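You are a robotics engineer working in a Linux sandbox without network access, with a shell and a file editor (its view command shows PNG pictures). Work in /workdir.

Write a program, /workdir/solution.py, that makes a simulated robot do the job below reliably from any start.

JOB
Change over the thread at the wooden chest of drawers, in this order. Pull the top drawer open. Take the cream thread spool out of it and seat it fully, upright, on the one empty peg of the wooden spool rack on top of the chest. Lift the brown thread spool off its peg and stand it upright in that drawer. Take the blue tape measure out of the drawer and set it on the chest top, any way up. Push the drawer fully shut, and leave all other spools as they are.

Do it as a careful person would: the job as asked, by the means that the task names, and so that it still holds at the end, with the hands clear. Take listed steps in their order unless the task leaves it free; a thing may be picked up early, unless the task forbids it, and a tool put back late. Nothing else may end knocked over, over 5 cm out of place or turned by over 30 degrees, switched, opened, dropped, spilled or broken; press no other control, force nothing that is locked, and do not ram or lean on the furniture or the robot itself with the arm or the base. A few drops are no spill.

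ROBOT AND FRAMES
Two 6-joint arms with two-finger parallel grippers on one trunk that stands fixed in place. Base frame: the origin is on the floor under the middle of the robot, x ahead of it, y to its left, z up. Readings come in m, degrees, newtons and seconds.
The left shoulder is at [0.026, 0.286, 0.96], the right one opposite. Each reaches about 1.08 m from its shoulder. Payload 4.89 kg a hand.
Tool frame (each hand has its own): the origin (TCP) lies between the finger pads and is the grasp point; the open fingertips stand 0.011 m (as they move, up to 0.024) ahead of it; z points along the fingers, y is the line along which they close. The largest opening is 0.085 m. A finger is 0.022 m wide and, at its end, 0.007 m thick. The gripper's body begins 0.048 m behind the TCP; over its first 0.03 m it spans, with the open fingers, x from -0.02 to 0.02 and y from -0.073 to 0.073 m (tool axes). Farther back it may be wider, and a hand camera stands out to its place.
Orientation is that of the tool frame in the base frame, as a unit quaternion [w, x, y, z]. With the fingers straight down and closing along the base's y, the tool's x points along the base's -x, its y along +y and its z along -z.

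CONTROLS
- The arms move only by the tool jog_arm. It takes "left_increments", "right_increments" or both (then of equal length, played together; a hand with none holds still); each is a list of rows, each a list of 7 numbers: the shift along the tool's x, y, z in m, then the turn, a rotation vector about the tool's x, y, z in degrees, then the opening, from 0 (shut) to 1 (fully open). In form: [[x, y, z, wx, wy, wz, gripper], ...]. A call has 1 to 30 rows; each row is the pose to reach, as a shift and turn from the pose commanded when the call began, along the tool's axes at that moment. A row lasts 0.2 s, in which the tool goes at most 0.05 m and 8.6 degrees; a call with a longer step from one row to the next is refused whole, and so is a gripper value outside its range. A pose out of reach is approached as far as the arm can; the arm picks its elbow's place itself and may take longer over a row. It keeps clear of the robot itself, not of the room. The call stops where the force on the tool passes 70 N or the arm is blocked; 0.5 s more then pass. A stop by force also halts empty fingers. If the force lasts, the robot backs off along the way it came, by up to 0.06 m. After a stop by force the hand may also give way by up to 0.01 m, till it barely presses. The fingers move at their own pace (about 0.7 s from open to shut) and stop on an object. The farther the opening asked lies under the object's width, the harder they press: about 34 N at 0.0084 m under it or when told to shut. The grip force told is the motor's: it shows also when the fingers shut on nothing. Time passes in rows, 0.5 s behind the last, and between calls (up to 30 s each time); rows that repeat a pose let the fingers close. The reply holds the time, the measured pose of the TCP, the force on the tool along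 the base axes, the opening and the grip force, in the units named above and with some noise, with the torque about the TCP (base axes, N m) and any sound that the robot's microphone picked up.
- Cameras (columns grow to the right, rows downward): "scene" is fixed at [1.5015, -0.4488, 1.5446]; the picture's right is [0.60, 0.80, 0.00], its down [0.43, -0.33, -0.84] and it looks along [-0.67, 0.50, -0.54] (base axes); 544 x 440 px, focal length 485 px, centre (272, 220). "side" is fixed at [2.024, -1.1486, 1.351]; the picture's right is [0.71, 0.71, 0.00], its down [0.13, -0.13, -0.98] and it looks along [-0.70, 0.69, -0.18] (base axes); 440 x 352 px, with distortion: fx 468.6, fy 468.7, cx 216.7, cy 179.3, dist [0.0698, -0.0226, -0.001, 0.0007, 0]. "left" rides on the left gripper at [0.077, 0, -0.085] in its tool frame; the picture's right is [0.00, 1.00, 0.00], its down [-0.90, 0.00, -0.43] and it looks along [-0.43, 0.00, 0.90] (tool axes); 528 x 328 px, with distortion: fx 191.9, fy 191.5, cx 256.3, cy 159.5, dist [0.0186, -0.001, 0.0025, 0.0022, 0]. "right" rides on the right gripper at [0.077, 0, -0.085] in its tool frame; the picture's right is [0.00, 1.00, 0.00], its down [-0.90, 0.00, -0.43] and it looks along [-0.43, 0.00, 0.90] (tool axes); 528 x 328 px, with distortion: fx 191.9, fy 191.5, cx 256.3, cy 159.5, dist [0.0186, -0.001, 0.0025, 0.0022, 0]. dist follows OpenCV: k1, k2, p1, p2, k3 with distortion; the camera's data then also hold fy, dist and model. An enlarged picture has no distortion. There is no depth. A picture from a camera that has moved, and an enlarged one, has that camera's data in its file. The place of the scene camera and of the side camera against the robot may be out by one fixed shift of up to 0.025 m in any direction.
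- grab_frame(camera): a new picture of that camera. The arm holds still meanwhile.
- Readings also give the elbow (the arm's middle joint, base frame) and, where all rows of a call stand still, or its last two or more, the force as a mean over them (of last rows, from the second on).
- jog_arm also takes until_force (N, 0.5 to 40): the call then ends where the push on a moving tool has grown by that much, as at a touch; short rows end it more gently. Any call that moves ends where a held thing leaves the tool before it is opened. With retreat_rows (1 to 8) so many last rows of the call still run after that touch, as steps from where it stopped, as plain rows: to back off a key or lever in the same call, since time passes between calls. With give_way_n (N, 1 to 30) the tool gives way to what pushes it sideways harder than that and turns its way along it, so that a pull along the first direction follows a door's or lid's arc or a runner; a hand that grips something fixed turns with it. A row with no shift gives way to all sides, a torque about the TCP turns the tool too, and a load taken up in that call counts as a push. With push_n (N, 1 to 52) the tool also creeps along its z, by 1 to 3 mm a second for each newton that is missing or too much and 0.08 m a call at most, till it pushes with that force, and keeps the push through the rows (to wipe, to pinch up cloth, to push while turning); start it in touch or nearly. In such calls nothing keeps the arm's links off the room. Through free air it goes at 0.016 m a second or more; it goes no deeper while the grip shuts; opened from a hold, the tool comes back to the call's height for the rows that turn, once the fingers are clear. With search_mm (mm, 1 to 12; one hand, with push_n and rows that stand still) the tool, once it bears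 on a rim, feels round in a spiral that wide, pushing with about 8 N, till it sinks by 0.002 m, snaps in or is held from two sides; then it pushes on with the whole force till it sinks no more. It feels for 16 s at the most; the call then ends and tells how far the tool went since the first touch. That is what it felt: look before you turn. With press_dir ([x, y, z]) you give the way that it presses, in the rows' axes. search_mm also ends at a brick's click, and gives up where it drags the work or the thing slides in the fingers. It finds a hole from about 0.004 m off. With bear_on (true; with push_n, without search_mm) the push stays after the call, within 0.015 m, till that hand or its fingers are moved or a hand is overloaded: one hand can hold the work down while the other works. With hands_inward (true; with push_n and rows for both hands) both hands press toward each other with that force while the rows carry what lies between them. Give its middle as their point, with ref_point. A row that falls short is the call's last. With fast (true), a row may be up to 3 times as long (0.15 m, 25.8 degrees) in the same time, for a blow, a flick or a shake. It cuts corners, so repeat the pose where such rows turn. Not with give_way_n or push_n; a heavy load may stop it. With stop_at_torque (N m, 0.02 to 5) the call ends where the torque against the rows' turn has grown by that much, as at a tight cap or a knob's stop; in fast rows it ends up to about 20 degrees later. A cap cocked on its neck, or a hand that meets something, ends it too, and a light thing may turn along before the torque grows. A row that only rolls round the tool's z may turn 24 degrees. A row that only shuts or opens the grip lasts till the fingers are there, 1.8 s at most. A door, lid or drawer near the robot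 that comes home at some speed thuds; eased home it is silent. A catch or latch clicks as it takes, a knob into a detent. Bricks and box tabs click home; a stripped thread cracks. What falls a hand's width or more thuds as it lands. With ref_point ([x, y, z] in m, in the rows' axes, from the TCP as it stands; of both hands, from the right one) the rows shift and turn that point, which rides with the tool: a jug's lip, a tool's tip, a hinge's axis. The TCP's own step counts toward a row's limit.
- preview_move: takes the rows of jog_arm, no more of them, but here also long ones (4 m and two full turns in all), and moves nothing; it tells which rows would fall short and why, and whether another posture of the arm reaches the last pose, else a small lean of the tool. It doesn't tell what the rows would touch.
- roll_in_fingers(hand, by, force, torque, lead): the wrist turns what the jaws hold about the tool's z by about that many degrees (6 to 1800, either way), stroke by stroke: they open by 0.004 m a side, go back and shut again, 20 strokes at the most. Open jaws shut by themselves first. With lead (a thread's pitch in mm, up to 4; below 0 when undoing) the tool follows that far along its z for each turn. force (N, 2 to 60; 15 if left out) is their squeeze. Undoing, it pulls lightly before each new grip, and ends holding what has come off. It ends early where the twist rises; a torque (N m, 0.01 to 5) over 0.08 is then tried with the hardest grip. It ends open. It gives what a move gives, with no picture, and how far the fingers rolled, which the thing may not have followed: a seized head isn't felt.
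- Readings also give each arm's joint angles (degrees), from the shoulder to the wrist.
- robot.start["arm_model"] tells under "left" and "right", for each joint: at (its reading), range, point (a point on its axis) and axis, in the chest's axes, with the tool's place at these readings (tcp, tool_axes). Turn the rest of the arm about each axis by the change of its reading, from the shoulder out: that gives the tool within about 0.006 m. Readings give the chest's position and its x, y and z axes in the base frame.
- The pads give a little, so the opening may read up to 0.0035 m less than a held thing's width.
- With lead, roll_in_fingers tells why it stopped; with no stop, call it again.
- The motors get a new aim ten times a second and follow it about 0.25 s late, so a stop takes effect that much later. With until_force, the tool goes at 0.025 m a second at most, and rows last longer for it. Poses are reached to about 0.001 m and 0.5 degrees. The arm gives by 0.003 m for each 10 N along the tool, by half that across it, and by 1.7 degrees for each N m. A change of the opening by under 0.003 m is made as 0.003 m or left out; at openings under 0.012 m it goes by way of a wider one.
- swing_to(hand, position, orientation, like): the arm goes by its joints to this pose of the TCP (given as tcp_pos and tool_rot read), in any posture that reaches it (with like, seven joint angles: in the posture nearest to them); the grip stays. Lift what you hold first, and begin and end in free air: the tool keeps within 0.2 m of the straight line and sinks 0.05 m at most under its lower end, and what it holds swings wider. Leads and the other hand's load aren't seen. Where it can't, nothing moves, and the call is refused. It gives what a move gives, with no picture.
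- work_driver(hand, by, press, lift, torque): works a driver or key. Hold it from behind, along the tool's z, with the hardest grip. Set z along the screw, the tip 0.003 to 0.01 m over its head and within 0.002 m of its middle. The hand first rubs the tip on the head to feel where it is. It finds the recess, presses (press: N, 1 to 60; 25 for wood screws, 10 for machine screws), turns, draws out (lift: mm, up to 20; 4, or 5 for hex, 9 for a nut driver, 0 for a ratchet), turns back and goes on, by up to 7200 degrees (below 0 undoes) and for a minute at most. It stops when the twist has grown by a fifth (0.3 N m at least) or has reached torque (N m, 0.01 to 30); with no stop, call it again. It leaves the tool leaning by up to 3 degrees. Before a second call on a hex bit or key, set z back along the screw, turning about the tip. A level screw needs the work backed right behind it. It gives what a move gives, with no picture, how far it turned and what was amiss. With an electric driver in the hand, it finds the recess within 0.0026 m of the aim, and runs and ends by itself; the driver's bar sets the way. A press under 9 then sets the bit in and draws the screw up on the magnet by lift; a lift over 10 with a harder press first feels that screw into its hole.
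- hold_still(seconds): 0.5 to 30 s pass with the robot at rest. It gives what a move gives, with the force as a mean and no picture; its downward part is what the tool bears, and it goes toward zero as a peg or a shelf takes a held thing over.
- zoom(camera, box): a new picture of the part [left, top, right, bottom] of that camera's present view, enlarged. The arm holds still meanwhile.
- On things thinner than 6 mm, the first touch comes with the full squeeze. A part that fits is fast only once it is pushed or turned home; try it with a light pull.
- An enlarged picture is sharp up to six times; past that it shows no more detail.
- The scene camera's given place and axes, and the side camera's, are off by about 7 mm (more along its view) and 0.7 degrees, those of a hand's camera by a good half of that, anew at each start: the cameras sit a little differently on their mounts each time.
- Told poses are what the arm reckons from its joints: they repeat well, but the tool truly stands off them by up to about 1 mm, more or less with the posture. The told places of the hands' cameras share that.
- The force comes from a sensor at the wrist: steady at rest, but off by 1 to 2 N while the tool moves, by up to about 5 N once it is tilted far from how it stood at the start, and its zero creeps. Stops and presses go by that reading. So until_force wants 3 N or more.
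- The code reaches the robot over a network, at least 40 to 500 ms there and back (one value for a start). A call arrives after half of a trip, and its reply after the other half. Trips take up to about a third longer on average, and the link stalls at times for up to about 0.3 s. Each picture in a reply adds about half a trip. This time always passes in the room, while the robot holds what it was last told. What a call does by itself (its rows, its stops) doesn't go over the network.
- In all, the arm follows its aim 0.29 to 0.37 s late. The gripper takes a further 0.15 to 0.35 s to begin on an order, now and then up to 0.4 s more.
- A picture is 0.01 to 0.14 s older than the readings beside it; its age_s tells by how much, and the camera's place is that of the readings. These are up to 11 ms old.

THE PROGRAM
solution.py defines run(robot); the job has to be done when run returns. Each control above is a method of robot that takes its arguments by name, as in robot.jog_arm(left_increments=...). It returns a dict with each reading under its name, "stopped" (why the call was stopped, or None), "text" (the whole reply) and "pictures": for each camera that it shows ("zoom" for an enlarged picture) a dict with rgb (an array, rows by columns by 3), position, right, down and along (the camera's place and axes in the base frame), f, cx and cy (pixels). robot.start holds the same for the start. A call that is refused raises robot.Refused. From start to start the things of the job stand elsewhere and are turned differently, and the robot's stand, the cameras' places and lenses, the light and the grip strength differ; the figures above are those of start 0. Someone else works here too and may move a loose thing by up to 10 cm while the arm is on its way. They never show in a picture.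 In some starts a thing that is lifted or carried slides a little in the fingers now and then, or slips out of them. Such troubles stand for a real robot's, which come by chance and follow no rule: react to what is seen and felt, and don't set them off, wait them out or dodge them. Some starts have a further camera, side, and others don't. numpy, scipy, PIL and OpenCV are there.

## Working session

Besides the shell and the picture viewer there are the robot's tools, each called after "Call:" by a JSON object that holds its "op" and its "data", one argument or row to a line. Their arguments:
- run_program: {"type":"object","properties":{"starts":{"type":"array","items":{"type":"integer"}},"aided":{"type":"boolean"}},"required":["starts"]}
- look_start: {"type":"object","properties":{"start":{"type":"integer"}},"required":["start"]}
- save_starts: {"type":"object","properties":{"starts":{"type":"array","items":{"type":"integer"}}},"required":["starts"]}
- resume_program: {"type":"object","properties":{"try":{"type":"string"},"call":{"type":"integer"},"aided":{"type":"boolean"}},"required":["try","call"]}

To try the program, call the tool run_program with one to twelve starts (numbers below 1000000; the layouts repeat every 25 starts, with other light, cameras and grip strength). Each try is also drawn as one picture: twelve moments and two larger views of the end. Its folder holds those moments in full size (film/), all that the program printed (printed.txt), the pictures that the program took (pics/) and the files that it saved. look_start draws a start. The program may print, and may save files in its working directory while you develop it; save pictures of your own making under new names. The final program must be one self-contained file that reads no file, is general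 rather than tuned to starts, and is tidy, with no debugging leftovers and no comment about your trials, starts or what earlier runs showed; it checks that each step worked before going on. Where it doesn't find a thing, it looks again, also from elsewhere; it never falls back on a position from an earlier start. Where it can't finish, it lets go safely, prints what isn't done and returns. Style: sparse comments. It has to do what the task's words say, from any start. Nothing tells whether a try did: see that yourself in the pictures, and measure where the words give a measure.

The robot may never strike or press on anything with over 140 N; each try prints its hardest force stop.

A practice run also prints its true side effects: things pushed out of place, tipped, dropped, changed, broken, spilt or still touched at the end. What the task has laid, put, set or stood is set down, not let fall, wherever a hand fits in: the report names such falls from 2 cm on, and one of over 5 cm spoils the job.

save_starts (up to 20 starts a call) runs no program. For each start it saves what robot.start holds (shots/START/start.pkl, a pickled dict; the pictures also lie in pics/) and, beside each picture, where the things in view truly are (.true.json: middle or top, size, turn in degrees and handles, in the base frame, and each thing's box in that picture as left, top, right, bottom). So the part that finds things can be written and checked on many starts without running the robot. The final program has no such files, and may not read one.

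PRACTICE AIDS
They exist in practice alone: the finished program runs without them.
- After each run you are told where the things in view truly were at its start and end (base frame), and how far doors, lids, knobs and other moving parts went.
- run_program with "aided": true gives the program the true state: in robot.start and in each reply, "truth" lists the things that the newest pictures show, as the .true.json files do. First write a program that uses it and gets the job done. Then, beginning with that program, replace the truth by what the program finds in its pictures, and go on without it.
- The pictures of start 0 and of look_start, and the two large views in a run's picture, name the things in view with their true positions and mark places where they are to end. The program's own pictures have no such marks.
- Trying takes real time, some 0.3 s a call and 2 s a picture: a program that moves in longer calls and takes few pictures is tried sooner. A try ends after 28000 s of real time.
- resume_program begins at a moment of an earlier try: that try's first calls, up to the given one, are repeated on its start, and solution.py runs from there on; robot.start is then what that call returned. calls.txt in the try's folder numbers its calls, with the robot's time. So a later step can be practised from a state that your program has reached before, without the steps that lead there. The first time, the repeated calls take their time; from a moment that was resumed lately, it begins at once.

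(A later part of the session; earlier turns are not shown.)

```bash
cd /workdir && cat src/e_things.py src/f_arm.py
```

```text
def attitudes(headings, leans):
    return np.array([tool_axes(heading, math.radians(lean)) for heading in headings for lean in leans])


class Thing:
    """A loose thing: the middle of its foot, its length, width and height, and its turn unless it stands round."""

    def __init__(self, foot, size=UPRIGHT, yaw=None, colour=None):
        self.foot, self.size, self.yaw, self.colour = np.array(foot, float), np.array(size), yaw, colour
        self.middle, self.top = self.foot + UP * size[2] / 2, self.foot + UP * size[2]
        self.lying = yaw is not None and colour is not None

    def same(self, other):
        return other is not None and np.linalg.norm(self.foot - other.foot) < 0.015

    def turn_from(self, other):
        period = math.pi / (2 if self.size[:2].min() > SPOOL_H else 1)
        return 0.0 if self.yaw is None else (self.yaw - other.yaw + period / 2) % period - period / 2

    def holds(self):
        """Grips that keep it the same way up, each with the attitudes of the hand that take it so."""
        if self.yaw is None:
            turns, skews, ways = np.radians(np.arange(0, 360, 5)), [0], [(0.013, 0.005), (0.007, 0.012)]
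        elif self.size[2] > SPOOL_H:
            turns, skews, ways = self.yaw + HALF_TURNS, [0], [(0.028, 0.0), (0.016, 0.01)]
        else:
            turns, skews, ways = self.yaw + HALF_TURNS, range(0, 180, 15 if self.lying else 90), [(0.0145, 0.0165)]
        grips = [Grip(self, lean, *way, math.radians(skew), 1.5 * rank)
                 for skew in skews for lean in LEANS for rank, way in enumerate(ways)]
        return [(grip, grip.attitudes(turns)) for grip in grips]

    def raising_holds(self, yaws):
        """Grips on a spool lying at these turns that stand it up with a quarter turn of the hand."""
        raised = Thing(self.foot, colour=self.colour)
        return [(Grip(raised, lean, 0.02, 0.0175), attitudes(yaws + math.pi / 2, [lean - math.copysign(90, lean)]))
                for lean in LEANS if abs(lean) >= 35]

    def add_to(self, solids):
        if self.yaw is None:
            solids.post(self.foot, self.size[0] / 2, self.size[2])
        else:
            solids.box(self.middle, self.size / 2, self.yaw)


class Grip:
    """How a thing sits in a leaning hand: held so far under its top and ahead of the TCP, and turned by the skew."""

    def __init__(self, thing, lean, depth, ahead, skew=0.0, cost=0.0):
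        self.thing, self.lean, self.skew = thing, lean, skew
        self.cost = cost + 0.04 * abs(lean - 12) + 1.5 * abs(math.sin(2 * skew))
        rot = self.attitudes(np.zeros(1))[0]
        self.width = thing.size @ np.abs(rot[:, 1])
        self.opening = min(self.width + (0.0095 if self.width < 0.03 else 0.015), FULL_GAP)
        self.middle = np.array([0, 0, ahead]) - rot[2] * (thing.size[2] / 2 - depth)
        radius = min(thing.size) / 2
        spans = [np.linspace(-1, 1, 3) * (s / 2 - radius) for s in thing.size]
        pts = np.unique(np.array(list(itertools.product(*spans))).round(4), axis=0)
        self.balls = np.c_[self.middle + pts @ rot, np.full(len(pts), radius * 1.2)]

    def attitudes(self, yaws):
        return attitudes(yaws + self.skew, [self.lean])

    def tcp(self, middle, rot):
        return middle - rot @ self.middle

    def standing(self, foot, rot):
        return self.tcp(foot + UP * self.thing.size[2] / 2, rot)

    def left_at(self, foot, rot):
        yaw = None if self.thing.yaw is None else math.atan2(rot[0, 1], -rot[1, 1]) - self.skew
        return Thing(foot, self.thing.size, yaw, self.thing.colour)


def side_colour(views, top):
    """The colour of a spool's thread as a share of the white of its end; None if no view shows its side."""
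    samples = []
    for view in views:
        sight = view.origin - top
        toward, slope = unit(sight * (1, 1, 0)), sight[2] / max(np.hypot(*sight[:2]), 1e-6)
        across = np.cross(UP, toward)
        depths = np.arange(0.004, 0.0125, 0.001) * slope
        depths = depths[(depths > 0.006) & (depths < 0.034)]
        pts = np.array([top + toward * (SPOOL_R - 0.002) + across * d - UP * depth
                        for depth in depths for d in (-0.004, 0, 0.004)])
        if len(pts) and view.sees(np.r_[pts, [top]], 3).all():
            white = view.sample(top + 0.009 * np.array([across, -across, toward, -toward])).mean(0)
            samples.extend((view.sample(pts) / np.maximum(white, 1))[view.shows(pts)])
    return np.median(samples, 0) if samples else None


def unlike(colour, wanted):
    """How far colours are from the wanted one; the shade counts less than the hue."""
    if colour is None:
        return math.inf
    d = np.log(colour + 0.05) - np.log(np.array(wanted) + 0.05)
    shade = d.mean(-1)
    return np.hypot(np.linalg.norm(d - shade[..., None], axis=-1), 0.5 * shade)


def find_spools(views, level):
    """The upright spools and reels on a level, each with the height that the crossing of its views gives."""
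    groups = []
    for view in views:
        for point in find_discs(view, level.raised((SPOOL_H + REEL_H) / 2)):
            group = next((g for g in groups if np.linalg.norm(g[0][0] - point) < 0.018), None)
            if group is None:
                groups.append(group := [])
            group.append((point, unit(point - view.origin)))
    spools = []
    for group in groups:
        squares = [np.eye(3) - np.outer(ray, ray) for _, ray in group] + [np.outer(UP, UP) * 1e-4]
        points = [point for point, _ in group] + [group[0][0]]
        top = np.linalg.solve(sum(squares), sum(s @ p for s, p in zip(squares, points)))
        spools.append(Thing([*top[:2], level.z], (*UPRIGHT[:2], top[2] - level.z), colour=side_colour(views, top)))
    return spools


def polish(cost, x, reach):
    simplex = x + np.r_[np.zeros((1, 3)), np.diag([1, 1, 30]) * reach]
    return minimize(cost, x, method="Nelder-Mead", options={"initial_simplex": simplex, "maxfev": 60}).x


def thread_map(view, colour):
    """How unlike this thread each pixel is."""
    rgb = cv2.GaussianBlur(view.rgb.astype(np.float32), (0, 0), 0.8) / view.tint
    white = np.percentile(rgb[view.clear > 0, 0], 75) / 0.8
    return np.where(view.clear > 0, np.minimum(unlike(rgb / white, colour), 0.6), math.nan).astype(np.float32)


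def thread_edges(view, image, middle, yaw):
    """How plainly the thread ends at the two sides and the two rims of a spool that lies here."""
    axis = np.array([-math.sin(yaw), math.cos(yaw), 0])
    side = unit(np.cross(axis, view.origin - middle))
    front = np.cross(side, axis)
    along, turn = np.linspace(-0.02, 0.02, 7)[:, None], np.linspace(-0.8, 0.8, 7)[:, None]
    arc = SPOOL_R * (np.cos(turn) * front + np.sin(turn) * side)
    pts = middle + np.array([[along * axis + s * side * (SPOOL_R - 0.001 + d) for s in (-1, 1)]
                             + [arc + s * axis * (SPOOL_H / 2 - 0.0035 + d) for s in (-1, 1)] for d in (-0.0025, 0.0025)])
    inner, outer = np.where(view.sees(pts), view.sample(pts, image), math.nan)
    return outer - inner


def find_lying(views, level, colour):
    """The spool of this colour that lies on its side on a level, or None."""
    step, images = 0.002, [thread_map(view, colour) for view in views]
    grid = level.raised(1.3 * SPOOL_R, 0.02).grid(step)
    flats = np.array([np.where(view.sees(grid), view.sample(grid, image), math.nan) for view, image in zip(views, images)])
    flat = (np.nansum(flats, 0) + 0.003) / (np.isfinite(flats).sum(0) + 0.01)
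    v, u = np.mgrid[-18:19, -18:19] * step
    starts = []
    for yaw in np.arange(16) * math.pi / 16:
        across, along = u * math.cos(yaw) + v * math.sin(yaw), v * math.cos(yaw) - u * math.sin(yaw)
        means = []
        for a, b, half_a, half_b in ((0, 0, 19, 9), (0, 21, 19, 3), (0, -21, 19, 3), (31, 0, 4, 9), (-31, 0, 4, 9)):
            kernel = (np.abs(along * 1000 - a) <= half_a) & (np.abs(across * 1000 - b) <= half_b)
            means.append(cv2.filter2D(flat, -1, kernel / kernel.sum()))
        score = np.min(means[1:], 0) - 1.3 * means[0]
        starts.append((score.max(), np.r_[grid.reshape(-1, 3)[score.argmax(), :2], level.yaw + yaw]))

    def edges(x):
        middle = np.r_[x[:2], level.z + SPOOL_R]
        steps = np.concatenate([thread_edges(view, image, middle, x[2]) for view, image in zip(views, images)], 1)
        return np.nansum(steps, 1) / np.maximum(np.isfinite(steps).sum(1), 7)

    fits = [polish(lambda x: -edges(x).sum(), x, 0.003) for _, x in sorted(starts, key=lambda s: -s[0])[:4]]
    x = max(fits, key=lambda x: edges(x).min())
    dbg("lyingfit", max(s[0] for s in starts), x, edges(x))
    return Thing([*x[:2], level.z], LYING, x[2], colour) if edges(x).min() > 0.04 else None


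def tape_case(flat):
    """Points on the tape measure's case, round above and squarer below, and its size."""
    turn = np.arange(16) * math.pi / 8
    circle = np.c_[np.cos(turn), np.sin(turn)]
    corners = [(s * 0.0205, -0.018) + circle[8:] * 0.016 for s in (-1, 1)]
    layers = [(np.concatenate([circle * 0.034, *corners]), 0.015), (circle * 0.024, 0.018)]
    pts = np.concatenate([np.insert(profile, 1, s * side, 1) for profile, side in layers for s in (-1, 1)])
    order = [0, 2, 1] if flat else [0, 1, 2]
    size = np.array(TAPE_SIZE)[order]
    return pts[:, order] + UP * size[2] / 2, size


def dark_blue_patch(view, level):
    """The middle of the largest dark patch with blue in it that lies over a level."""
    rgb = cv2.GaussianBlur(view.rgb.astype(np.float32), (0, 0), 0.8)
    grid = level.grid(0.01)
    shown = view.shows(grid)
    if shown.sum() < 20:
        return None
    blue = (rgb[..., 2] > 1.15 * rgb[..., 0] + 5) & (rgb[..., 2] > 1.1 * rgb[..., 1])
    limit = 0.5 * np.percentile(view.sample(grid, rgb)[shown, 0], 60)
    dark = (rgb[..., 0] < np.minimum(limit, 1.45 * rgb[..., 1] + 5)) | blue
    n = max(int(0.008 * view.focal[0] / max(view.origin[2] - level.z, 0.1)), 3)
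    dark = cv2.morphologyEx(dark.astype(np.uint8) * view.clear, cv2.MORPH_OPEN, np.ones((n, n)))
    best = (0.0007, None)
    for contour in cv2.findContours(dark, cv2.RETR_EXTERNAL, cv2.CHAIN_APPROX_NONE)[0]:
        flat = view.hit(contour[:, 0], level.middle + UP * TAPE_SIZE[2] / 2)
        inside = cv2.drawContours(np.zeros_like(dark), [contour], 0, 1, -1) > 0
        area = cv2.contourArea(flat[:, :2].astype(np.float32))
        if best[0] < area < 0.01 and level.covers(flat.mean(0)) and blue[inside].mean() > 0.02:
            best = (area, flat.mean(0))
    return best[1]


def outline_contrast(view, light, pts, step):
    """How much darker it is just inside the outline of these points than just outside."""
    hull = cv2.convexHull(view.project(pts).astype(np.float32))[:, 0]
    ring = np.r_[hull, hull[:1]]
    along = np.r_[0, np.cumsum(np.linalg.norm(np.diff(ring, axis=0), axis=1))]
    px = np.column_stack([np.interp(np.linspace(0, along[-1], 61), along, axis) for axis in ring.T])
    middles, outward = (px[1:] + px[:-1]) / 2, unit(np.diff(px, axis=0))[:, ::-1] * (step, -step)
    outer, inner = (cv2.remap(light, (middles + s * outward)[None].astype(np.float32), None, cv2.INTER_LINEAR,
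                              borderValue=math.nan)[0] for s in (1, -1))
    contrast = np.clip(outer - inner, -0.2, 0.5)
    return np.nansum(contrast) / max(np.isfinite(contrast).sum(), 42)


def find_tape(views, level):
    """The tape measure, on its edge or flat, from the fit of its case to the edges in the views."""
    patches = [(view, dark_blue_patch(view, level)) for view in views]
    patches = [(view, middle) for view, middle in patches if middle is not None]
    if not patches:
        return None
    guess = patches[-1][1]

    def cost(blur, shape):
        layers = []
        for view, _ in patches:
            sigma = max(blur * view.focal[0] / np.linalg.norm(view.origin - guess), 0.6)
            light = cv2.GaussianBlur(np.log(view.rgb[..., 0].astype(np.float32) + 12), (0, 0), sigma)
            layers.append((view, np.where(view.clear > 0, light, np.float32(math.nan)), 1.5 * sigma))
        return lambda x: -np.mean([outline_contrast(view, light, Frame(*x).at(shape + UP * level.z), step)
                                   for view, light, step in layers])

    fits = []
    for flat in (False, True):
        shape, size = tape_case(flat)
        rough, fine = cost(0.003, shape), cost(0.001, shape)
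        starts = [(guess[0] + x, guess[1] + y, yaw) for x, y in itertools.product((-0.007, 0, 0.007), repeat=2)
                  for yaw in np.arange(0, math.pi * (1 + flat), math.pi / 8)]
        for start in sorted(starts, key=rough)[:2]:
            x = polish(fine, polish(rough, start, 0.004), 0.0015)
            fits.append((-fine(x), Thing([*x[:2], level.z], size, x[2])))
    contrast, tape = max(fits, key=lambda fit: fit[0])
    dbg("tapefit", [round(fit[0], 2) for fit in fits], tape)
    return tape if contrast > 0.2 else None


def wood_tint(views, top):
    """The camera's colour cast, from how it shows the chest's top."""
    pts = top.points(0.02)
    return np.median(np.concatenate([view.sample(pts)[view.shows(pts)] for view in views]), 0) / WOOD / 255


def bare_spots(views, top):
    """Points of the chest's top, each with the radius of bare wood round it."""
    step = 0.005
    grid = top.grid(step)
    votes = np.zeros(grid.shape[:2])
    for view in views:
        log = view.sample(grid, np.log(cv2.GaussianBlur(view.rgb.astype(np.float32), (0, 0), 1.0) + 12))
        shown = view.shows(grid)
        if shown.any():
            d = log - np.median(log[shown], 0)
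            bare = (np.abs(d[..., 0] - d[..., 1]) < 0.14) & (np.abs(d[..., 1] - d[..., 2]) < 0.2) & (d[..., 1] > -0.5)
            votes += shown * np.where(bare, 1, -1)
    free = cv2.medianBlur((votes > 0).astype(np.uint8), 3)
    room = cv2.distanceTransform(np.pad(free, 1), cv2.DIST_L2, 5)[1:-1, 1:-1] * step - step
    return grid[::2, ::2].reshape(-1, 3), room[::2, ::2].ravel()


def knob_offset(view, chest, knob):
    """How far along the front the metal knob lies from where it is expected; None if none is there."""
    span = np.arange(-0.04, 0.0401, 0.001)
    across, upward = np.meshgrid(span, span)
    rising = unit(np.cross(chest.axes[:, 0], knob - view.origin))
    grid = knob + across[..., None] * chest.axes[:, 0] + upward[..., None] * rising
    warmth, shown = view.sample(grid, warmth_and_light(view.rgb))[..., 0], view.shows(grid)
    metal = (warmth < np.median(warmth[shown]) - 0.15) & shown & (np.hypot(across, upward) < 0.03)
    return across[metal].mean() if 300 < metal.sum() < 1600 else None


class Link:
    """The robot with its latest readings."""

    def __init__(self, robot):
        self.robot, self.readings = robot, dict(robot.start)

    def call(self, control, **arguments):
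        try:
            reply = getattr(self.robot, control)(**arguments)
        except self.robot.Refused as refusal:
            raise Trouble(f"{control} was refused: {refusal}") from None
        self.readings.update(reply)
        return reply

    def picture(self, camera, box=None):
        if box is None:
            return View(self.call("grab_frame", camera=camera)["pictures"][camera])
        return View(self.call("zoom", camera=camera, box=box)["pictures"]["zoom"])


class Arm:
    def __init__(self, link, name):
        self.link, self.name, self.other = link, name, None
        self.kin = Kinematics(link.readings["arm_model"][name], np.array(link.readings["chest position"]))
        self.home = self.pos, self.rot
        hand = hand_balls(FULL_GAP)[FINGER_BALLS::3]
        links, radii = arm_balls(self.kin.solve(*self.home)[1], self.rot[None])
        self.parked = np.r_[self.pos + hand[:, :3] @ self.rot.T, links[0]], np.r_[hand[:, 3] + 0.015, radii]
        self.lens = View(link.readings["pictures"][name])
        self.mount = self.rot.T @ (self.lens.origin - self.pos), self.rot.T @ self.lens.axes
        self.eye_error, self.tint = None, np.ones(3)
        self.opening, self.load = FULL_GAP, NO_LOAD

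    def read(self, key):
        return np.array(self.link.readings[f"{self.name}_{key}"], float)

    @property
    def pos(self):
        return self.read("tcp_pos")

    @property
    def rot(self):
        return Rotation.from_quat(np.roll(self.read("tool_rot"), -1)).as_matrix()

    @property
    def gap(self):
        return float(self.read("finger_gap"))

    @property
    def joints(self):
        return np.radians(self.read("joint angles"))[Kinematics.JOINTS]

    def clearance(self, pos, rot, solids, gap, load=NO_LOAD):
        """The room to spare in each pose, against the solids, the robot itself and the limits of the joints."""
        pos = np.atleast_2d(pos)
        rot = np.broadcast_to(rot, (len(pos), 3, 3))
        _, chain, margin = self.kin.solve(pos, rot)
        room = np.minimum((margin - 0.08) * 0.3, 0.05)
        ok = room > -0.02
        if ok.any():
            balls = np.r_[hand_balls(gap), load]
            hand = pos[ok, None] + balls[:, :3] @ np.swapaxes(rot[ok], 1, 2)
            links, radii = arm_balls(chain[ok], rot[ok])
            spare = np.clip(-balls[:, 2] * 0.05, 0, 0.008)
            other, other_radii = self.other.parked
            room[ok] = np.min([
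                room[ok],
                (solids.distance(hand) - balls[:, 3] - spare).min(1),
                (solids.distance(links[:, 2:]) - radii[2:] - 0.015).min(1),
                2 * (ball_gap(hand[:, FINGER_BALLS:], balls[FINGER_BALLS:, 3], links[:, :17], radii[:17]) - 0.028),
                ball_gap(np.concatenate([hand[:, ::7], links], 1), np.r_[balls[::7, 3], radii],
                         other[None], other_radii) - 0.05], 0)
        return room

    def effort(self, pos, rot):
        return np.linalg.norm((self.kin.solve(pos, rot)[0] - self.joints) * JOINT_WEIGHTS, axis=1)

    def jog(self, shifts, turns, **options):
        rows = [[*shift, *turn, self.opening / FULL_GAP] for shift, turn in zip(shifts.tolist(), turns.tolist())]
        stopped = self.link.call("jog_arm", **{f"{self.name}_increments": rows}, **options)["stopped"]
        dbg(" jog", self.name, len(rows), self.pos, self.read("contact_force"), self.gap, options, stopped)
        if stopped and not ("until_force" in options and "as was asked" in stopped):
            raise Trouble(f"the {self.name} arm was stopped: {stopped}")
        return bool(stopped)

    def follow(self, pos, rot, step, **options):
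        """Plays a path, easing in and out; tells whether a touch ended it."""
        turns = Rotation.from_matrix(rot)
        lengths = np.maximum(np.linalg.norm(np.diff(pos, axis=0), axis=1) / step,
                             (turns[:-1].inv() * turns[1:]).magnitude() / math.radians(7))
        along = np.r_[0, np.cumsum(lengths + 1e-6)]
        pieces = math.ceil(along[-1] / 23)
        count = math.ceil(along[-1] / pieces) + 2
        speed = np.minimum(np.minimum(np.arange(count) + 1, count - np.arange(count)), 3)
        for piece in range(pieces):
            marks = np.minimum((piece + np.cumsum(speed) / speed.sum()) / pieces * along[-1], along[-1])
            places = np.column_stack([np.interp(marks, along, axis) for axis in np.transpose(pos)])
            attitudes = Slerp(along, turns)(marks).as_matrix()
            if self.jog((places - self.pos) @ self.rot, np.degrees(rotv(self.rot.T @ attitudes)), **options):
                return True
            if np.linalg.norm(places[-1] - self.pos) > 0.02:
                raise Trouble(f"the {self.name} arm fell short of its way")
        return False

    def line(self, pos, rot=None, step=0.02, **options):
        rot = self.rot if rot is None else rot
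        return self.follow(np.array([self.pos, pos]), np.array([self.rot, rot]), step, **options)

    def fingers(self, gap):
        if abs(gap - self.opening) > 0.002:
            self.opening = min(gap, FULL_GAP)
            self.jog(np.zeros((1, 3)), np.zeros((1, 3)))

    def feel_in(self, way):
        """Feels round till the held thing finds its hole, and pushes it home."""
        rows = [[0] * 6 + [self.opening / FULL_GAP]] * 10
        self.link.call("jog_arm", **{f"{self.name}_increments": rows}, push_n=6, search_mm=4,
                       press_dir=(way @ self.rot).tolist())
        dbg("feel", self.link.readings["text"])

    def route(self, pos, rot, solids):
        """Poses along a clear way, found on a small roadmap in joint space."""
        gap = max(self.gap, self.opening)
        ends = np.array([self.joints, self.kin.solve(pos, rot)[0][0]])
        end_pos, end_rot = self.kin.forward(ends)
        end_room = self.clearance(end_pos, end_rot, solids, gap, self.load)

        def poses_and_spare(q):
            p, r = self.kin.forward(q)
            away = np.linalg.norm(p[:, None] - end_pos, axis=2)
            need = np.minimum((end_room - 0.003 + 0.1 * np.maximum(away - 0.03, 0)).min(1), 0.025)
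            return p, r, self.clearance(p, r, solids, gap, self.load) - need

        def leg(a, b):
            return poses_and_spare(np.linspace(a, b, int(np.abs((b - a) * JOINT_WEIGHTS).sum() / 0.02) + 2))

        chance = np.random.default_rng(0)
        lifts = [p + UP * rise + unit((self.kin.foot - p) * (1, 1, 0)) * back
                 for p in end_pos for rise in (0.05, 0.12, 0.22) for back in (0, 0.08)]
        lifted, _, margin = self.kin.solve(np.array(lifts), np.repeat(end_rot, 6, 0))
        known = np.r_[ends, lifted[margin > 0.1], [self.kin.q0]]
        mix = chance.dirichlet(np.full(len(known), 0.2), 80) @ known + chance.normal(0, 0.12, (80, 6)) / JOINT_WEIGHTS
        nodes = np.r_[known[2:], np.clip(mix, *self.kin.limits.T)]
        nodes = np.r_[ends, nodes[poses_and_spare(nodes)[2] > 0.005][:45]]
        cost = np.linalg.norm((nodes[:, None] - nodes) * JOINT_WEIGHTS, axis=2) + 0.1
        ways, queue = {}, [(0, 0, 0, 0)]
        while queue and 1 not in ways:
            _, spent, node, parent = heapq.heappop(queue)
            if node in ways:
                continue
            way = leg(nodes[parent], nodes[node])
            if node == 0 or way[2].min() >= 0:
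                ways[node] = ways.get(parent, []) + [way[:2]] * (node > 0)
                for k in set(range(len(nodes))) - set(ways):
                    heapq.heappush(queue, (spent + cost[node, k] + cost[k, 1], spent + cost[node, k], k, node))
        if 1 not in ways:
            raise Trouble(f"no clear way for the {self.name} arm")
        dbg(" route", self.name, len(ways[1]), end_room)
        return [np.concatenate(part) for part in zip(*ways[1])]

    def travel(self, pos, rot, solids):
        if np.linalg.norm(pos - self.pos) > 0.003 or np.linalg.norm(rotv(rot @ self.rot.T)) > 0.03:
            self.follow(*self.route(pos, rot, solids), 0.035 if len(self.load) else 0.045)
        if np.linalg.norm(pos - self.pos) > 0.004 or np.linalg.norm(rotv(rot @ self.rot.T)) > 0.02:
            self.line(pos, rot)

    def corrected(self, view):
        if self.eye_error is not None and not view.corrected:
            view = view.moved(self.eye_error[:3], self.eye_error[3:])
            view.corrected = True
        return view

    def look(self, points=None):
        """A picture from the hand's camera, enlarged on these points, with the hand and its load masked."""
        box = None
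        if points is not None:
            lens = copy.copy(self.lens)
            lens.origin, lens.axes = self.pos + self.rot @ self.mount[0], self.rot @ self.mount[1]
            px = np.clip(lens.project(points), 0, lens.size)
            half = lens.size * np.clip(np.max(np.ptp(px, axis=0) / lens.size), 0.2, 1) / 2
            middle = np.clip((px.min(0) + px.max(0)) / 2, half, lens.size - half)
            box = np.r_[middle - half, middle + half].round().astype(int).tolist()
        view = self.corrected(self.link.picture(self.name, box))
        balls, view.tint = np.r_[hand_balls(self.gap)[:-2], self.load], self.tint
        view.hide(self.pos + balls[:, :3] @ self.rot.T, balls[:, 3] + 0.003)
        dbg("view", view, self)
        return view
```

```bash
cd /workdir && cat src/g_job.py
```

```text
def merit(room):
    """Rises with the room to spare, steeply where there is little."""
    return np.where(room > 0.001, -0.04 / (np.abs(room) + 0.001), -np.inf)


def spread(arm, spots, bonus):
    """A goal: a few of the best spots, well apart and near the arm, with a bonus for each spot and heading."""
    kept = []
    for i in np.argsort(8 * np.linalg.norm(spots - arm.kin.foot, axis=1) - bonus):
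        if len(kept) < 14 and all(np.linalg.norm(spots[i] - spots[k]) > 0.05 for k in kept):
            kept.append(i)
    return spots[kept], np.tile(bonus[kept, None], 24)


def halo(point, radius):
    return point + radius * np.array(list(itertools.product((-1, 1), repeat=3)))


def rise_over(feet):
    return np.where(feet[..., 2:] < RIM_Z, 0.125, 0.066) * UP


def gather(things, solids):
    for thing in things:
        thing.add_to(solids)
    return solids


class Room:
    """What is known of the chest and the things at it."""

    def __init__(self):
        self.chest = self.rack = self.free_peg = self.brown_peg = None
        self.out = 0.0
        self.racked, self.loose = {}, {FLOOR_Z: [], TOP_Z: []}

    def peg(self, index):
        return self.rack.at(PEGS[index] + UP * RACK_Z)

    def knob(self, side, out):
        return self.chest.at(side * KNOB_U, KNOB_V - out, KNOB_Z)

    def top(self):
        return self.chest.area(TOP_HALF, TOP_Z)

    def drawer(self, back=INSIDE_V[1]):
        front, back = INSIDE_V[0] - self.out, back - self.out
        return self.chest.area((INSIDE_U, (back - front) / 2), FLOOR_Z, v=(front + back) / 2)

    def open_part(self):
        return self.drawer(self.out - TOP_HALF[1])

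    def furniture(self, out):
        solids, (half_u, half_v), both = Solids(), TOP_HALF, np.array([-1, 1])

        def block(*spans):
            low, high = np.sort(spans).T
            solids.box(self.chest.at((low + high) / 2), (high - low) / 2, self.chest.yaw)

        solids.box(*BEAM)
        solids.post(np.zeros(3), 0.05, 2.0)
        block(both * half_u, both * half_v, (TOP_Z - 0.024, TOP_Z if self.rack else TOP_Z + 0.17))
        block(both * half_u, (FRONT_V, half_v), (0, 0.735))
        block(both * half_u, (INSIDE_V[1] - out, half_v), (0, TOP_Z - 0.024))
        block(both * 0.383, (FRONT_V - out, INSIDE_V[0] - out), (0.735, TOP_Z - 0.024))
        block(both * INSIDE_U, (FRONT_V - out, 0), (0.735, FLOOR_Z))
        for side in both:
            block((side * INSIDE_U, side * (INSIDE_U + 0.014)), (FRONT_V - out, 0), (0.735, RIM_Z))
            block((side * INSIDE_U, side * half_u), (FRONT_V, half_v), (0, TOP_Z - 0.024))
        # Keep out of where a wall may be behind, low furniture ahead, and tall things at the end away from the rack.
        block(both * 3, (half_v + 0.035, 1), (0, 3))
        block(both * 3, (-3, -0.72), (0, 0.8))
        if self.rack:
            far = -np.sign(self.chest.local(self.rack.origin)[0])
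            block((far * 0.1, far * half_u), (-0.1, half_v), (TOP_Z, TOP_Z + 0.16))
            block((far * 0.48, far * 2), (-half_v, half_v), (0, 1.33))
            solids.box(self.rack.at(0, 0, TOP_Z), (*RACK_HALF, RACK_Z - TOP_Z), self.rack.yaw)
            for peg in set(range(len(PEGS))) - set(self.racked):
                solids.post(self.peg(peg), 0.003, PEG_H)
        return solids

    def solids(self, but=None):
        solids = self.furniture(self.out)
        for side in (-1, 1):
            solids.post(self.knob(side, self.out) - UP * KNOB_WIDTH / 2, KNOB_WIDTH / 2, KNOB_WIDTH)
        things = itertools.chain(self.racked.values(), *self.loose.values())
        return gather((thing for thing in things if not thing.same(but)), solids)

    def forget(self, thing):
        self.racked = {peg: other for peg, other in self.racked.items() if not other.same(thing)}
        self.loose = {z: [other for other in things if not other.same(thing)] for z, things in self.loose.items()}


class Scout(Room):
    """Finds things with the cameras."""

    def __init__(self, robot):
        super().__init__()
        self.link = Link(robot)
        self.arms = left, right = [Arm(self.link, name) for name in ("left", "right")]
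        left.other, right.other = right, left
        self.arm = None
        self.fresh, self.looked, self.overviews = {}, [], []

    def use(self, arm):
        if self.arm not in (None, arm):
            self.arm.travel(*self.arm.home, self.solids())
        self.arm = arm

    def use_nearest(self, point):
        if self.arm is None or not len(self.arm.load):
            self.use(min(self.arms, key=lambda arm: np.linalg.norm((arm.kin.foot - point)[:2])))

    def vantage(self, eye_area, points):
        """A view from the place in this area that shows most of these points and differs from the earlier ones."""
        arm, eyes = self.arm, eye_area.points(max(eye_area.half.min() / 1.2, 0.07))
        rot = attitudes(self.chest.yaw + np.radians(np.arange(0, 360, 22.5)), (5, 20, 35, 50, 65))
        eyes, rot = np.repeat(eyes, len(rot), 0), np.tile(rot, (len(eyes), 1, 1))
        pos, axes = eyes - rot @ arm.mount[0], rot @ arm.mount[1]
        x, y, depth = np.moveaxis((points - eyes[:, None]) @ axes, -1, 0)
        score = 8 * ((np.abs(x) < 1.25 * depth) & (y > -0.75 * depth) & (y < 0.18 * depth)).mean(1)
        score -= 0.6 * arm.effort(pos, rot)
        score += np.min([np.minimum(10 * np.linalg.norm(eyes - view.origin, axis=1), 2)
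                         + np.minimum(np.linalg.norm(rotv(axes @ view.axes.T), axis=1), 1)
                         for view in self.looked] or [0], 0)
        solids = self.solids()
        keep = np.argsort(-score - 100 * (arm.kin.solve(pos, rot)[2] > 0.15))[:300]
        score = score[keep] + 0.5 * merit(arm.clearance(pos[keep], rot[keep], solids, FULL_GAP, arm.load) - 0.01)
        if not np.isfinite(score.max()):
            raise Trouble("there is no place to look from")
        best = keep[score.argmax()]
        dbg("vantage", arm.name, self.chest.local(eyes[best]), score.max())
        if not len(arm.load):
            arm.fingers(FULL_GAP)
        arm.travel(pos[best], rot[best], solids)
        self.looked.append(arm.look())
        return self.looked[-1]

    def find_chest(self):
        """Finds the chest roughly with the fixed camera, then exactly with a hand's."""
        view = self.link.picture("scene")
        places = search_chest(view)
        rack = fit_rack(find_discs(view, places[0][1].area(TOP_HALF + 0.3, RACK_Z + SPOOL_H)), places[0][1].yaw)

        def bears_rack(chest):
            return rack and chest.area(TOP_HALF, 0).covers(rack.origin) and abs(math.sin(rack.yaw - chest.yaw)) < 0.12

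        self.chest = max(places, key=lambda place: place[0] * (1.3 if bears_rack(place[1]) else 1))[1]
        self.rack, self.racked = None, {}
        dbg("rough", self.chest, rack)
        self.use_nearest((rack or self.chest).origin)
        view = self.vantage(self.chest.area((0.55, 0.2), TOP_Z + 0.5, v=-0.2), self.top().points(0.1))
        self.chest = search_chest(view, self.chest)[0][1]
        self.rack = fit_rack(find_discs(view, self.top().raised(RACK_Z + SPOOL_H - TOP_Z)), self.chest.yaw)
        dbg("overview", self.chest, self.rack)
        if self.rack is None:
            raise Trouble("the spool rack was not found")
        self.racked = {peg: Thing(self.peg(peg)) for peg in range(len(PEGS))}
        closer = self.survey_rack()
        self.overviews = [self.arm.corrected(view)]
        self.chest, agreeing = fit_chest(self.chest, self.overviews + closer, 0.024)
        dbg("chest", self.chest, agreeing)
        if min(agreeing) < 12:
            raise Trouble("the chest's top was not made out")
        empty = set(range(len(PEGS))) - set(self.racked)
        brown = min(self.racked, key=lambda peg: unlike(self.racked[peg].colour, BROWN))
        if len(empty) != 1 or unlike(self.racked[brown].colour, BROWN) > 0.25:
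            raise Trouble("the rack does not show a brown spool and one empty peg")
        self.free_peg, self.brown_peg = empty.pop(), brown

    def survey_rack(self):
        """Looks at the rack from several sides, which also tells how the hand's camera sits on its mount."""
        arm, z, views = self.arm, RACK_Z + SPOOL_H, []
        if "rack" in self.fresh and arm.eye_error is not None:
            return self.fresh["rack"]
        for _ in range(5):
            views.append(self.vantage(self.rack.area(0.25, RACK_Z + 0.3), self.rack.at(PEGS * 1.7 + UP * z)))
            tops = np.concatenate([find_discs(view, self.rack.area(np.add(RACK_HALF, 0.11), z)) for view in views])
            rack = fit_rack(tops, self.rack.yaw)
            if rack and len(views) > 1 and len(set(pegs_under(rack, tops)) - {-1}) >= len(PEGS) - 1:
                if arm.eye_error is None:
                    arm.eye_error = calibrate(views, rack)
                    dbg("calibrated", arm.name, arm.eye_error)
                if arm.eye_error is not None:
                    break
        else:
            raise Trouble("the spool rack was not made out")
        views = [arm.corrected(view) for view in views]
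        arm.tint = wood_tint(views, self.top())
        tops = np.concatenate([find_discs(view, rack.area(np.add(RACK_HALF, 0.02), z)) for view in views])
        self.rack = settle_rack(rack, tops)
        pegs = pegs_under(self.rack, tops)
        middles = {peg: np.median(tops[pegs == peg], 0) for peg in set(pegs.tolist()) - {-1}}
        self.racked = {peg: Thing(top - UP * SPOOL_H, colour=side_colour(views, top)) for peg, top in middles.items()}
        dbg("rack", self.rack, arm.tint, self.racked)
        self.fresh["rack"] = views
        return views

    def survey(self, level):
        """Looks over the drawer's floor or the chest's top, and notes what stands on it."""
        if level.z in self.fresh:
            return self.fresh[level.z]
        self.use_nearest(level.middle)
        self.survey_rack()
        points, views = level.raised(0.02, -0.02).points(0.05), []
        eyes = self.open_part().raised(0.4, (-0.03, -0.075)) if level.z == FLOOR_Z else level.raised(0.4, -0.03)
        for _ in range(2):
            self.vantage(eyes, points)
            views += [self.arm.look(points[side * level.frame.local(points)[:, 0] > -0.06]) for side in (-1, 1)]
        for view, spool in itertools.product(views, self.racked.values()):
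            view.hide(np.linspace(spool.foot, spool.top, 4), np.full(4, 1.15 * SPOOL_R))
        tape = find_tape(views, level)
        self.loose[level.z], self.fresh[level.z] = find_spools(views, level) + [tape] * bool(tape), views
        dbg("survey", self.loose[level.z])
        return views

    def search_spool(self, colour):
        for level in (self.drawer(), self.top()):
            views = self.survey(level)
            spools = [thing for thing in self.loose[level.z] if thing.yaw is None and thing.size[2] > REEL_H + 0.005]
            best = min(spools, key=lambda spool: unlike(spool.colour, colour), default=None)
            if best and unlike(best.colour, colour) < 0.28:
                return Thing(best.foot, colour=colour)
            lying = find_lying(views, level, colour)
            if lying:
                self.loose[level.z].append(lying)
                return lying
        raise Trouble("the spool was not found")

    def search_tape(self):
        for level in (self.drawer(), self.top()):
            self.survey(level)
            for thing in self.loose[level.z]:
                if thing.yaw is not None and not thing.lying:
                    return thing
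        raise Trouble("the tape measure was not found")

    def see_again(self, thing):
        """The thing as it shows from close by; None if it is not about there."""
        view, near = self.arm.look(halo(thing.middle, 0.05)), Area(thing.foot, 0.06)
        if thing.yaw is not None:
            return find_lying([view], near, thing.colour) if thing.lying else find_tape([view], near)
        spools = [Thing(top - UP * SPOOL_H, colour=thing.colour) for top in find_discs(view, Area(thing.top, 0.03))]
        return next((spool for spool in spools if spool.same(thing)), None)

    def check_around(self, foot):
        """Makes sure that nothing unknown has come to stand near this spot of the drawer."""
        view, near = self.arm.look(halo(foot, 0.09)), Area(foot, 0.09)
        known = gather(self.loose[FLOOR_Z], Solids())
        for point in [spool.middle for spool in find_spools([view], near)] + [dark_blue_patch(view, near)]:
            if point is not None and known.distance(point[None]) > 0.015:
                dbg("unknown", point)
                raise Trouble("something in the drawer has been moved")


class Handler(Scout):
    """Takes things and sets them down. A goal is a method that tells spots, and a bonus for each spot and heading."""

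    def __init__(self, robot):
        super().__init__(robot)
        self.held = self.way_back = None

    def headings(self, bonus):
        return self.chest.yaw + np.tile(np.linspace(0, 2 * math.pi, bonus.shape[1], endpoint=False), len(bonus))

    def onto_peg(self, *_):
        return self.peg(self.free_peg)[None], np.zeros((1, 72))

    def free_floor(self, arm, thing, margin=0.007):
        need = thing.size[:2].max() / 2 + 0.024
        spots = self.open_part().raised(0, -need - margin).points(0.02)
        room = gather(self.loose[FLOOR_Z], Solids()).distance(spots + UP * 0.02, need + 0.032)
        return spread(arm, spots[room > need], 60 * room[room > need])

    def bare_top(self, arm, _):
        spots, room = bare_spots(self.overviews + self.survey_rack(), self.top())
        room = np.minimum(room, self.solids().distance(spots + UP * 0.04) + 0.02)
        return spread(arm, spots[room > 0.036], 150 * np.minimum(room[room > 0.036], 0.055))

    def anywhere(self, arm, thing):
        return map(np.concatenate, zip(self.free_floor(arm, thing), self.bare_top(arm, thing)))

    def room_to_raise(self, arm, spool):
        """Where and how a spool may be laid so that the hand can stand it up."""
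        spots, bonus = self.free_floor(arm, spool, 0.03)
        feet, solids = np.repeat(spots, bonus.shape[1], 0), self.solids()
        best = np.max([self.descent(arm, grip, grip.tcp(feet + UP * SPOOL_R, rot), rot, rise_over(feet), solids)
                       for grip, rot in spool.raising_holds(self.headings(bonus))], 0).reshape(bonus.shape)
        return spots, bonus + np.maximum(best, np.roll(best, bonus.shape[1] // 2, 1))

    def descent(self, arm, grip, pos, rot, way, solids, loaded_from=1.0):
        """The merit of each straight way from pos + way to pos."""
        way = np.broadcast_to(way, pos.shape)
        room = np.where(arm.kin.solve(pos + way, rot)[2] > 0.08, 1.0, -1.0)
        for share in (0, 1, 0.45, 0.25, 0.7, 0.1):
            ok, load = room > 0.001, grip.balls if share >= loaded_from else NO_LOAD
            if ok.any():
                here = arm.clearance(pos[ok] + way[ok] * share, rot[ok], solids, grip.opening, load)
                room[ok] = np.minimum(room[ok], here)
        return merit(room) - 0.7 * arm.effort(pos, rot)

    def best_place(self, arm, grip, spots, bonus, solids):
        """The merit, the spot and the attitude of the best way to set a thing down."""
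        if not len(spots):
            return -np.inf, None, None
        feet, rot = np.repeat(spots, bonus.shape[1], 0), grip.attitudes(self.headings(bonus))
        score = self.descent(arm, grip, grip.standing(feet, rot), rot, rise_over(feet), solids) + bonus.ravel()
        return score.max(), feet[score.argmax()], rot[score.argmax()]

    def plan(self, thing, holds, goal):
        """The arm, the grip, the attitude and the way in that suit both the thing and its goal."""
        solids, rise = self.solids(thing), rise_over(thing.foot)
        places = {arm: goal(arm, holds[0][0].thing) for arm in self.arms}
        for slanted in (False, True):
            picks, plans = [], []
            for arm, (grip, rot) in itertools.product(self.arms, holds):
                way = rot[:, :, 2] / rot[:, 2:, 2] * rise[2] if slanted else np.tile(rise, (len(rot), 1))
                score = self.descent(arm, grip, grip.tcp(thing.middle, rot), rot, way, solids, 0.25 if slanted else 1)
                best = score.argmax()
                picks.append((score[best] - grip.cost - 1.5 * (arm.eye_error is None), arm, grip, rot[best], way[best]))
            for score, arm, grip, rot, way in sorted(picks, key=lambda pick: -pick[0]):
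                if np.isfinite(score) and len(plans) < (40 if len(places[arm][0]) == 1 else 4):
                    score += self.best_place(arm, grip, *places[arm], solids)[0]
                    plans += [(score, arm, grip, rot, way)] * bool(np.isfinite(score))
            if plans:
                dbg("plan", *[(p[0], p[1].name, p[2].lean, p[2].middle, p[3][:, 2] @ self.chest.axes, slanted) for p in [max(plans, key=lambda plan: plan[0])]])
                return max(plans, key=lambda plan: plan[0])[1:]
            if thing.foot[2] > RIM_Z:
                break
        raise OutOfReach("it is out of the hands' reach")

    def pick(self, thing, goal, holds=None):
        arm, grip, rot, way = self.plan(thing, holds or thing.holds(), goal)
        self.use(arm)
        self.survey_rack()
        arm.fingers(grip.opening)
        arm.travel(grip.tcp(thing.middle, rot) + way, rot, self.solids())
        now = self.see_again(thing)
        dbg("again", thing, now)
        if now is None or np.linalg.norm(now.top - thing.top) > 0.007 or abs(now.turn_from(thing)) > 0.25:
            raise Trouble("it is no longer where it was")
        if thing.foot[2] < RIM_Z:
            self.check_around(thing.foot)
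        rot = rotm(UP * now.turn_from(thing)) @ rot
        pos = grip.tcp(now.middle, rot)
        self.way_back = grip.opening, pos + way
        arm.line(pos + way * (now.top[2] + 0.036 - pos[2]) / way[2], rot)
        if arm.line(pos, rot, step=0.005, until_force=4) and np.linalg.norm(arm.pos - pos) > 0.004:
            raise Trouble("the hand met something on its way down")
        grip.middle = grip.middle + (pos - arm.pos) @ rot * (1, 0, 1)
        arm.fingers(thing.size.min() - 0.012)
        dbg("gripped", arm.gap, arm.read("contact_force"), arm.pos - pos)
        if not thing.size.min() - 0.006 < arm.gap < grip.width + 0.006:
            raise Trouble("the fingers missed it")
        self.held, arm.load = grip, grip.balls
        self.forget(thing)
        self.back_off()
        self.check_hold()

    def holding(self):
        return self.held is not None and self.arm.gap > self.held.thing.size.min() - 0.006

    def check_hold(self):
        if not self.holding():
            raise Trouble("it slipped out of the fingers")

    def back_off(self):
        way_back, self.way_back = self.way_back, None
        if way_back:
            self.arm.line(way_back[1], step=0.015)

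    def let_go(self):
        if self.way_back:
            self.arm.fingers(self.way_back[0])
        self.held, self.arm.load = None, NO_LOAD
        self.back_off()

    def bring(self, goal):
        """Carries the held thing over the best spot of the goal."""
        arm, grip = self.arm, self.held
        score, spot, rot = self.best_place(arm, grip, *goal(arm, grip.thing), self.solids())
        if not np.isfinite(score):
            raise Trouble("there is no place for it in reach")
        dbg("bring", self.chest.local(spot), score, rot[:, 2] @ self.chest.axes)
        arm.travel(grip.standing(spot, rot) + rise_over(spot), rot, self.solids())
        self.check_hold()
        self.way_back = grip.opening, arm.pos
        return spot, rot

    def lower(self, spot, rot, stages):
        """Goes down by stages, ever more gently, till the held thing bears; tells how far above the spot that was."""
        arm, pos = self.arm, self.held.standing(spot, rot)
        arm.line(pos + UP * stages[0], rot)
        for height in (*stages[1:], -0.01):
            if arm.line(pos + UP * height, rot, step=0.003, until_force=4):
                break
        self.check_hold()
        dbg("lowered", arm.pos - pos, arm.read("contact_force"))
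        return arm.pos[2] - pos[2]

    def set_down(self, goal):
        spot, rot = self.bring(goal)
        if spot[2] < RIM_Z:
            self.check_around(spot)
        if not -0.008 < self.lower(spot, rot, [0.03]) < 0.02:
            raise Trouble("it did not come to rest where it should")
        placed = self.held.left_at(spot, rot)
        self.let_go()
        self.loose[FLOOR_Z if spot[2] < RIM_Z else TOP_Z].append(placed)
        now = self.see_again(placed)
        dbg("placed", placed, now)
        if now is None or not now.same(placed):
            raise Trouble("it does not stand where it was set down")
        return now

    def move(self, thing, goal, holds=None):
        self.pick(thing, goal, holds)
        return self.set_down(goal)

    def stand_up(self, spool):
        """Stands a fallen spool up in the drawer; where the hand has no room for that, it is first laid elsewhere."""
        try:
            return self.move(spool, self.free_floor, spool.raising_holds(spool.yaw + HALF_TURNS))
        except OutOfReach:
            spool = self.move(spool, self.room_to_raise)
        return self.move(spool, self.free_floor, spool.raising_holds(spool.yaw + HALF_TURNS))


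class Job(Handler):
    def take_knob(self, goal):
        """Grips the knob that suits the whole way of the drawer best."""
        stations = np.linspace(self.out, goal, 4)
        scenes = [gather([*self.racked.values(), *self.loose[TOP_Z]], self.furniture(out)) for out in stations]
        slews, leans = np.array([0, -10, 10]), (55, 62, 70, 78)
        rot, inward, options = attitudes(self.chest.yaw + np.radians(90 + slews), leans), self.chest.axes[:, 1], []
        for arm, side in itertools.product(self.arms, (-1, 1)):
            rooms = [arm.clearance(self.knob(side, out) - inward * 0.007 - back * rot[:, :, 2], rot, solids, 0.06)
                     + 0.01 * (back == 0) for out, solids in zip(stations, scenes) for back in (0, 0.08)]
            score = merit(np.min(rooms, 0) - 0.004) - 0.1 * np.repeat(np.abs(slews), len(leans))
            options.append((score.max() - 0.3 * (arm is not self.arm), arm, side, rot[score.argmax()]))
        score, arm, side, rot = max(options, key=lambda option: option[0])
        dbg("knob", np.array([o[0] for o in options]), arm.name, side, rot[:, 2] @ self.chest.axes)
        if not np.isfinite(score):
            raise Trouble("no knob is in reach")
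        self.use(arm)
        knob = self.knob(side, self.out)
        arm.fingers(0.06)
        arm.travel(knob - inward * 0.007 - 0.08 * rot[:, 2], rot, self.solids())
        offset = knob_offset(arm.look(), self.chest, knob)
        dbg("knob offset", offset)
        if offset is None or abs(offset) > 0.012:
            raise Trouble("the knob is not where it should be")
        self.way_back = 0.06, arm.pos
        if arm.line(knob - inward * 0.007, rot, until_force=8):
            raise Trouble("the hand met something on its way to the knob")
        arm.fingers(KNOB_WIDTH - 0.012)
        if abs(arm.gap - KNOB_WIDTH) > 0.005:
            raise Trouble("the knob was missed")

    def slide_drawer(self, goal):
        """Draws or pushes the drawer till it is out by so much."""
        self.take_knob(goal)
        arm, rot, inward = self.arm, self.arm.rot, self.chest.axes[:, 1]
        shut, stuck = arm.pos + inward * self.out, False
        try:
            if abs(goal - self.out) > 0.012:
                stuck = arm.line(shut - inward * max(goal, 0.008), rot, step=0.006, until_force=30, give_way_n=10)
            if goal == 0 and not stuck:
                pushing = -arm.read("contact_force") @ inward
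                arm.line(shut + inward * 0.008, rot, step=0.001, until_force=float(np.clip(19 - pushing, 6, 19)))
        finally:
            self.out, self.way_back = max(dot(shut - arm.pos, inward), 0), (0.06, arm.pos - 0.08 * rot[:, 2])
            self.loose[FLOOR_Z] = []
        dbg("slid", dot(shut - arm.pos, inward))
        if abs(arm.gap - KNOB_WIDTH) > 0.006 or abs(self.out - goal) > (0.02 if goal else 0.002):
            raise Trouble("the drawer did not go all the way")
        self.let_go()

    def open_drawer(self):
        self.slide_drawer(TRAVEL - 0.003)

    def seat_cream(self):
        self.survey_rack()
        cream = self.racked.get(self.free_peg) or self.search_spool(CREAM)
        self.pick(self.stand_up(cream) if cream.lying else cream, self.onto_peg)
        rot = self.bring(self.onto_peg)[1]
        tops = find_discs(self.arm.look(), self.rack.area(np.add(RACK_HALF, 0.03), RACK_Z + SPOOL_H))
        pegs = pegs_under(self.rack, tops)
        dbg("rack again", self.rack, settle_rack(self.rack, tops), pegs)
        if len(pegs) < 3 or not set(pegs) <= set(self.racked):
            raise Trouble("the rack is not as it was")
        self.rack = settle_rack(self.rack, tops)
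        spot = self.peg(self.free_peg)
        above = self.lower(spot, rot, [PEG_H + 0.016, PEG_H + 0.006])
        if above > 0.02:
            self.arm.feel_in(-UP)
            above = self.arm.pos[2] - self.held.standing(spot, rot)[2]
            dbg("felt", self.arm.pos - self.held.standing(spot, rot))
        if above > 0.02:
            raise Trouble("the spool did not go down the peg")
        self.let_go()
        self.racked[self.free_peg] = Thing(spot)
        del self.fresh["rack"]
        spools = find_spools(self.survey_rack(), self.rack.area(RACK_HALF, RACK_Z))
        level = np.median([spool.top[2] for spool in spools])
        dbg("seated", level, [spool for spool in spools if spool.same(Thing(spot))])
        if not any(np.linalg.norm(spool.top - (*self.peg(self.free_peg)[:2], level)) < 0.005 for spool in spools):
            raise Trouble("the spool is not down on its peg")

    def stow_brown(self):
        self.survey(self.drawer())
        self.survey_rack()
        brown = self.racked.get(self.brown_peg) or self.search_spool(BROWN)
        if brown.lying:
            self.stand_up(brown)
        else:
            self.move(brown, self.free_floor)

    def lay_out_tape(self):
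        self.move(self.search_tape(), self.bare_top)

    def shut_drawer(self):
        self.slide_drawer(0.0)

    def stand_clear(self):
        self.use(None)

    def free_hand(self):
        """Brings the hand into free air; what it still holds is set down first."""
        if self.holding():
            self.back_off()
            self.survey(self.drawer())
            self.set_down(self.anywhere)
            self.fresh.clear()
        elif self.arm:
            self.let_go()

    def attempt(self, step, tries=6):
        """Tries a step till it works; after a trouble, everything is looked at anew, and from other places."""
        self.looked = []
        for _ in range(tries):
            try:
                self.free_hand()
                step()
                return True
            except Trouble as trouble:
                print(f"{step.__name__.replace('_', ' ')}: {trouble}")
                dbg("TROUBLE", trouble)
                self.fresh.clear()
        return False


def run(robot):
    job = Job(robot)
    steps = [(job.find_chest, "find the chest"), (job.open_drawer, "open the top drawer"),
             (job.seat_cream, "seat the cream spool"), (job.stow_brown, "stand the brown spool in the drawer"),
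             (job.lay_out_tape, "set the tape measure on the top"), (job.shut_drawer, "shut the drawer")]
    while steps and job.attempt(steps[0][0]):
        steps.pop(0)
    if not job.attempt(job.stand_clear, 3):
        steps.append((None, "take the hands clear"))
    print("Not done: " + "; ".join(words for _, words in steps) if steps else "Done.")
```

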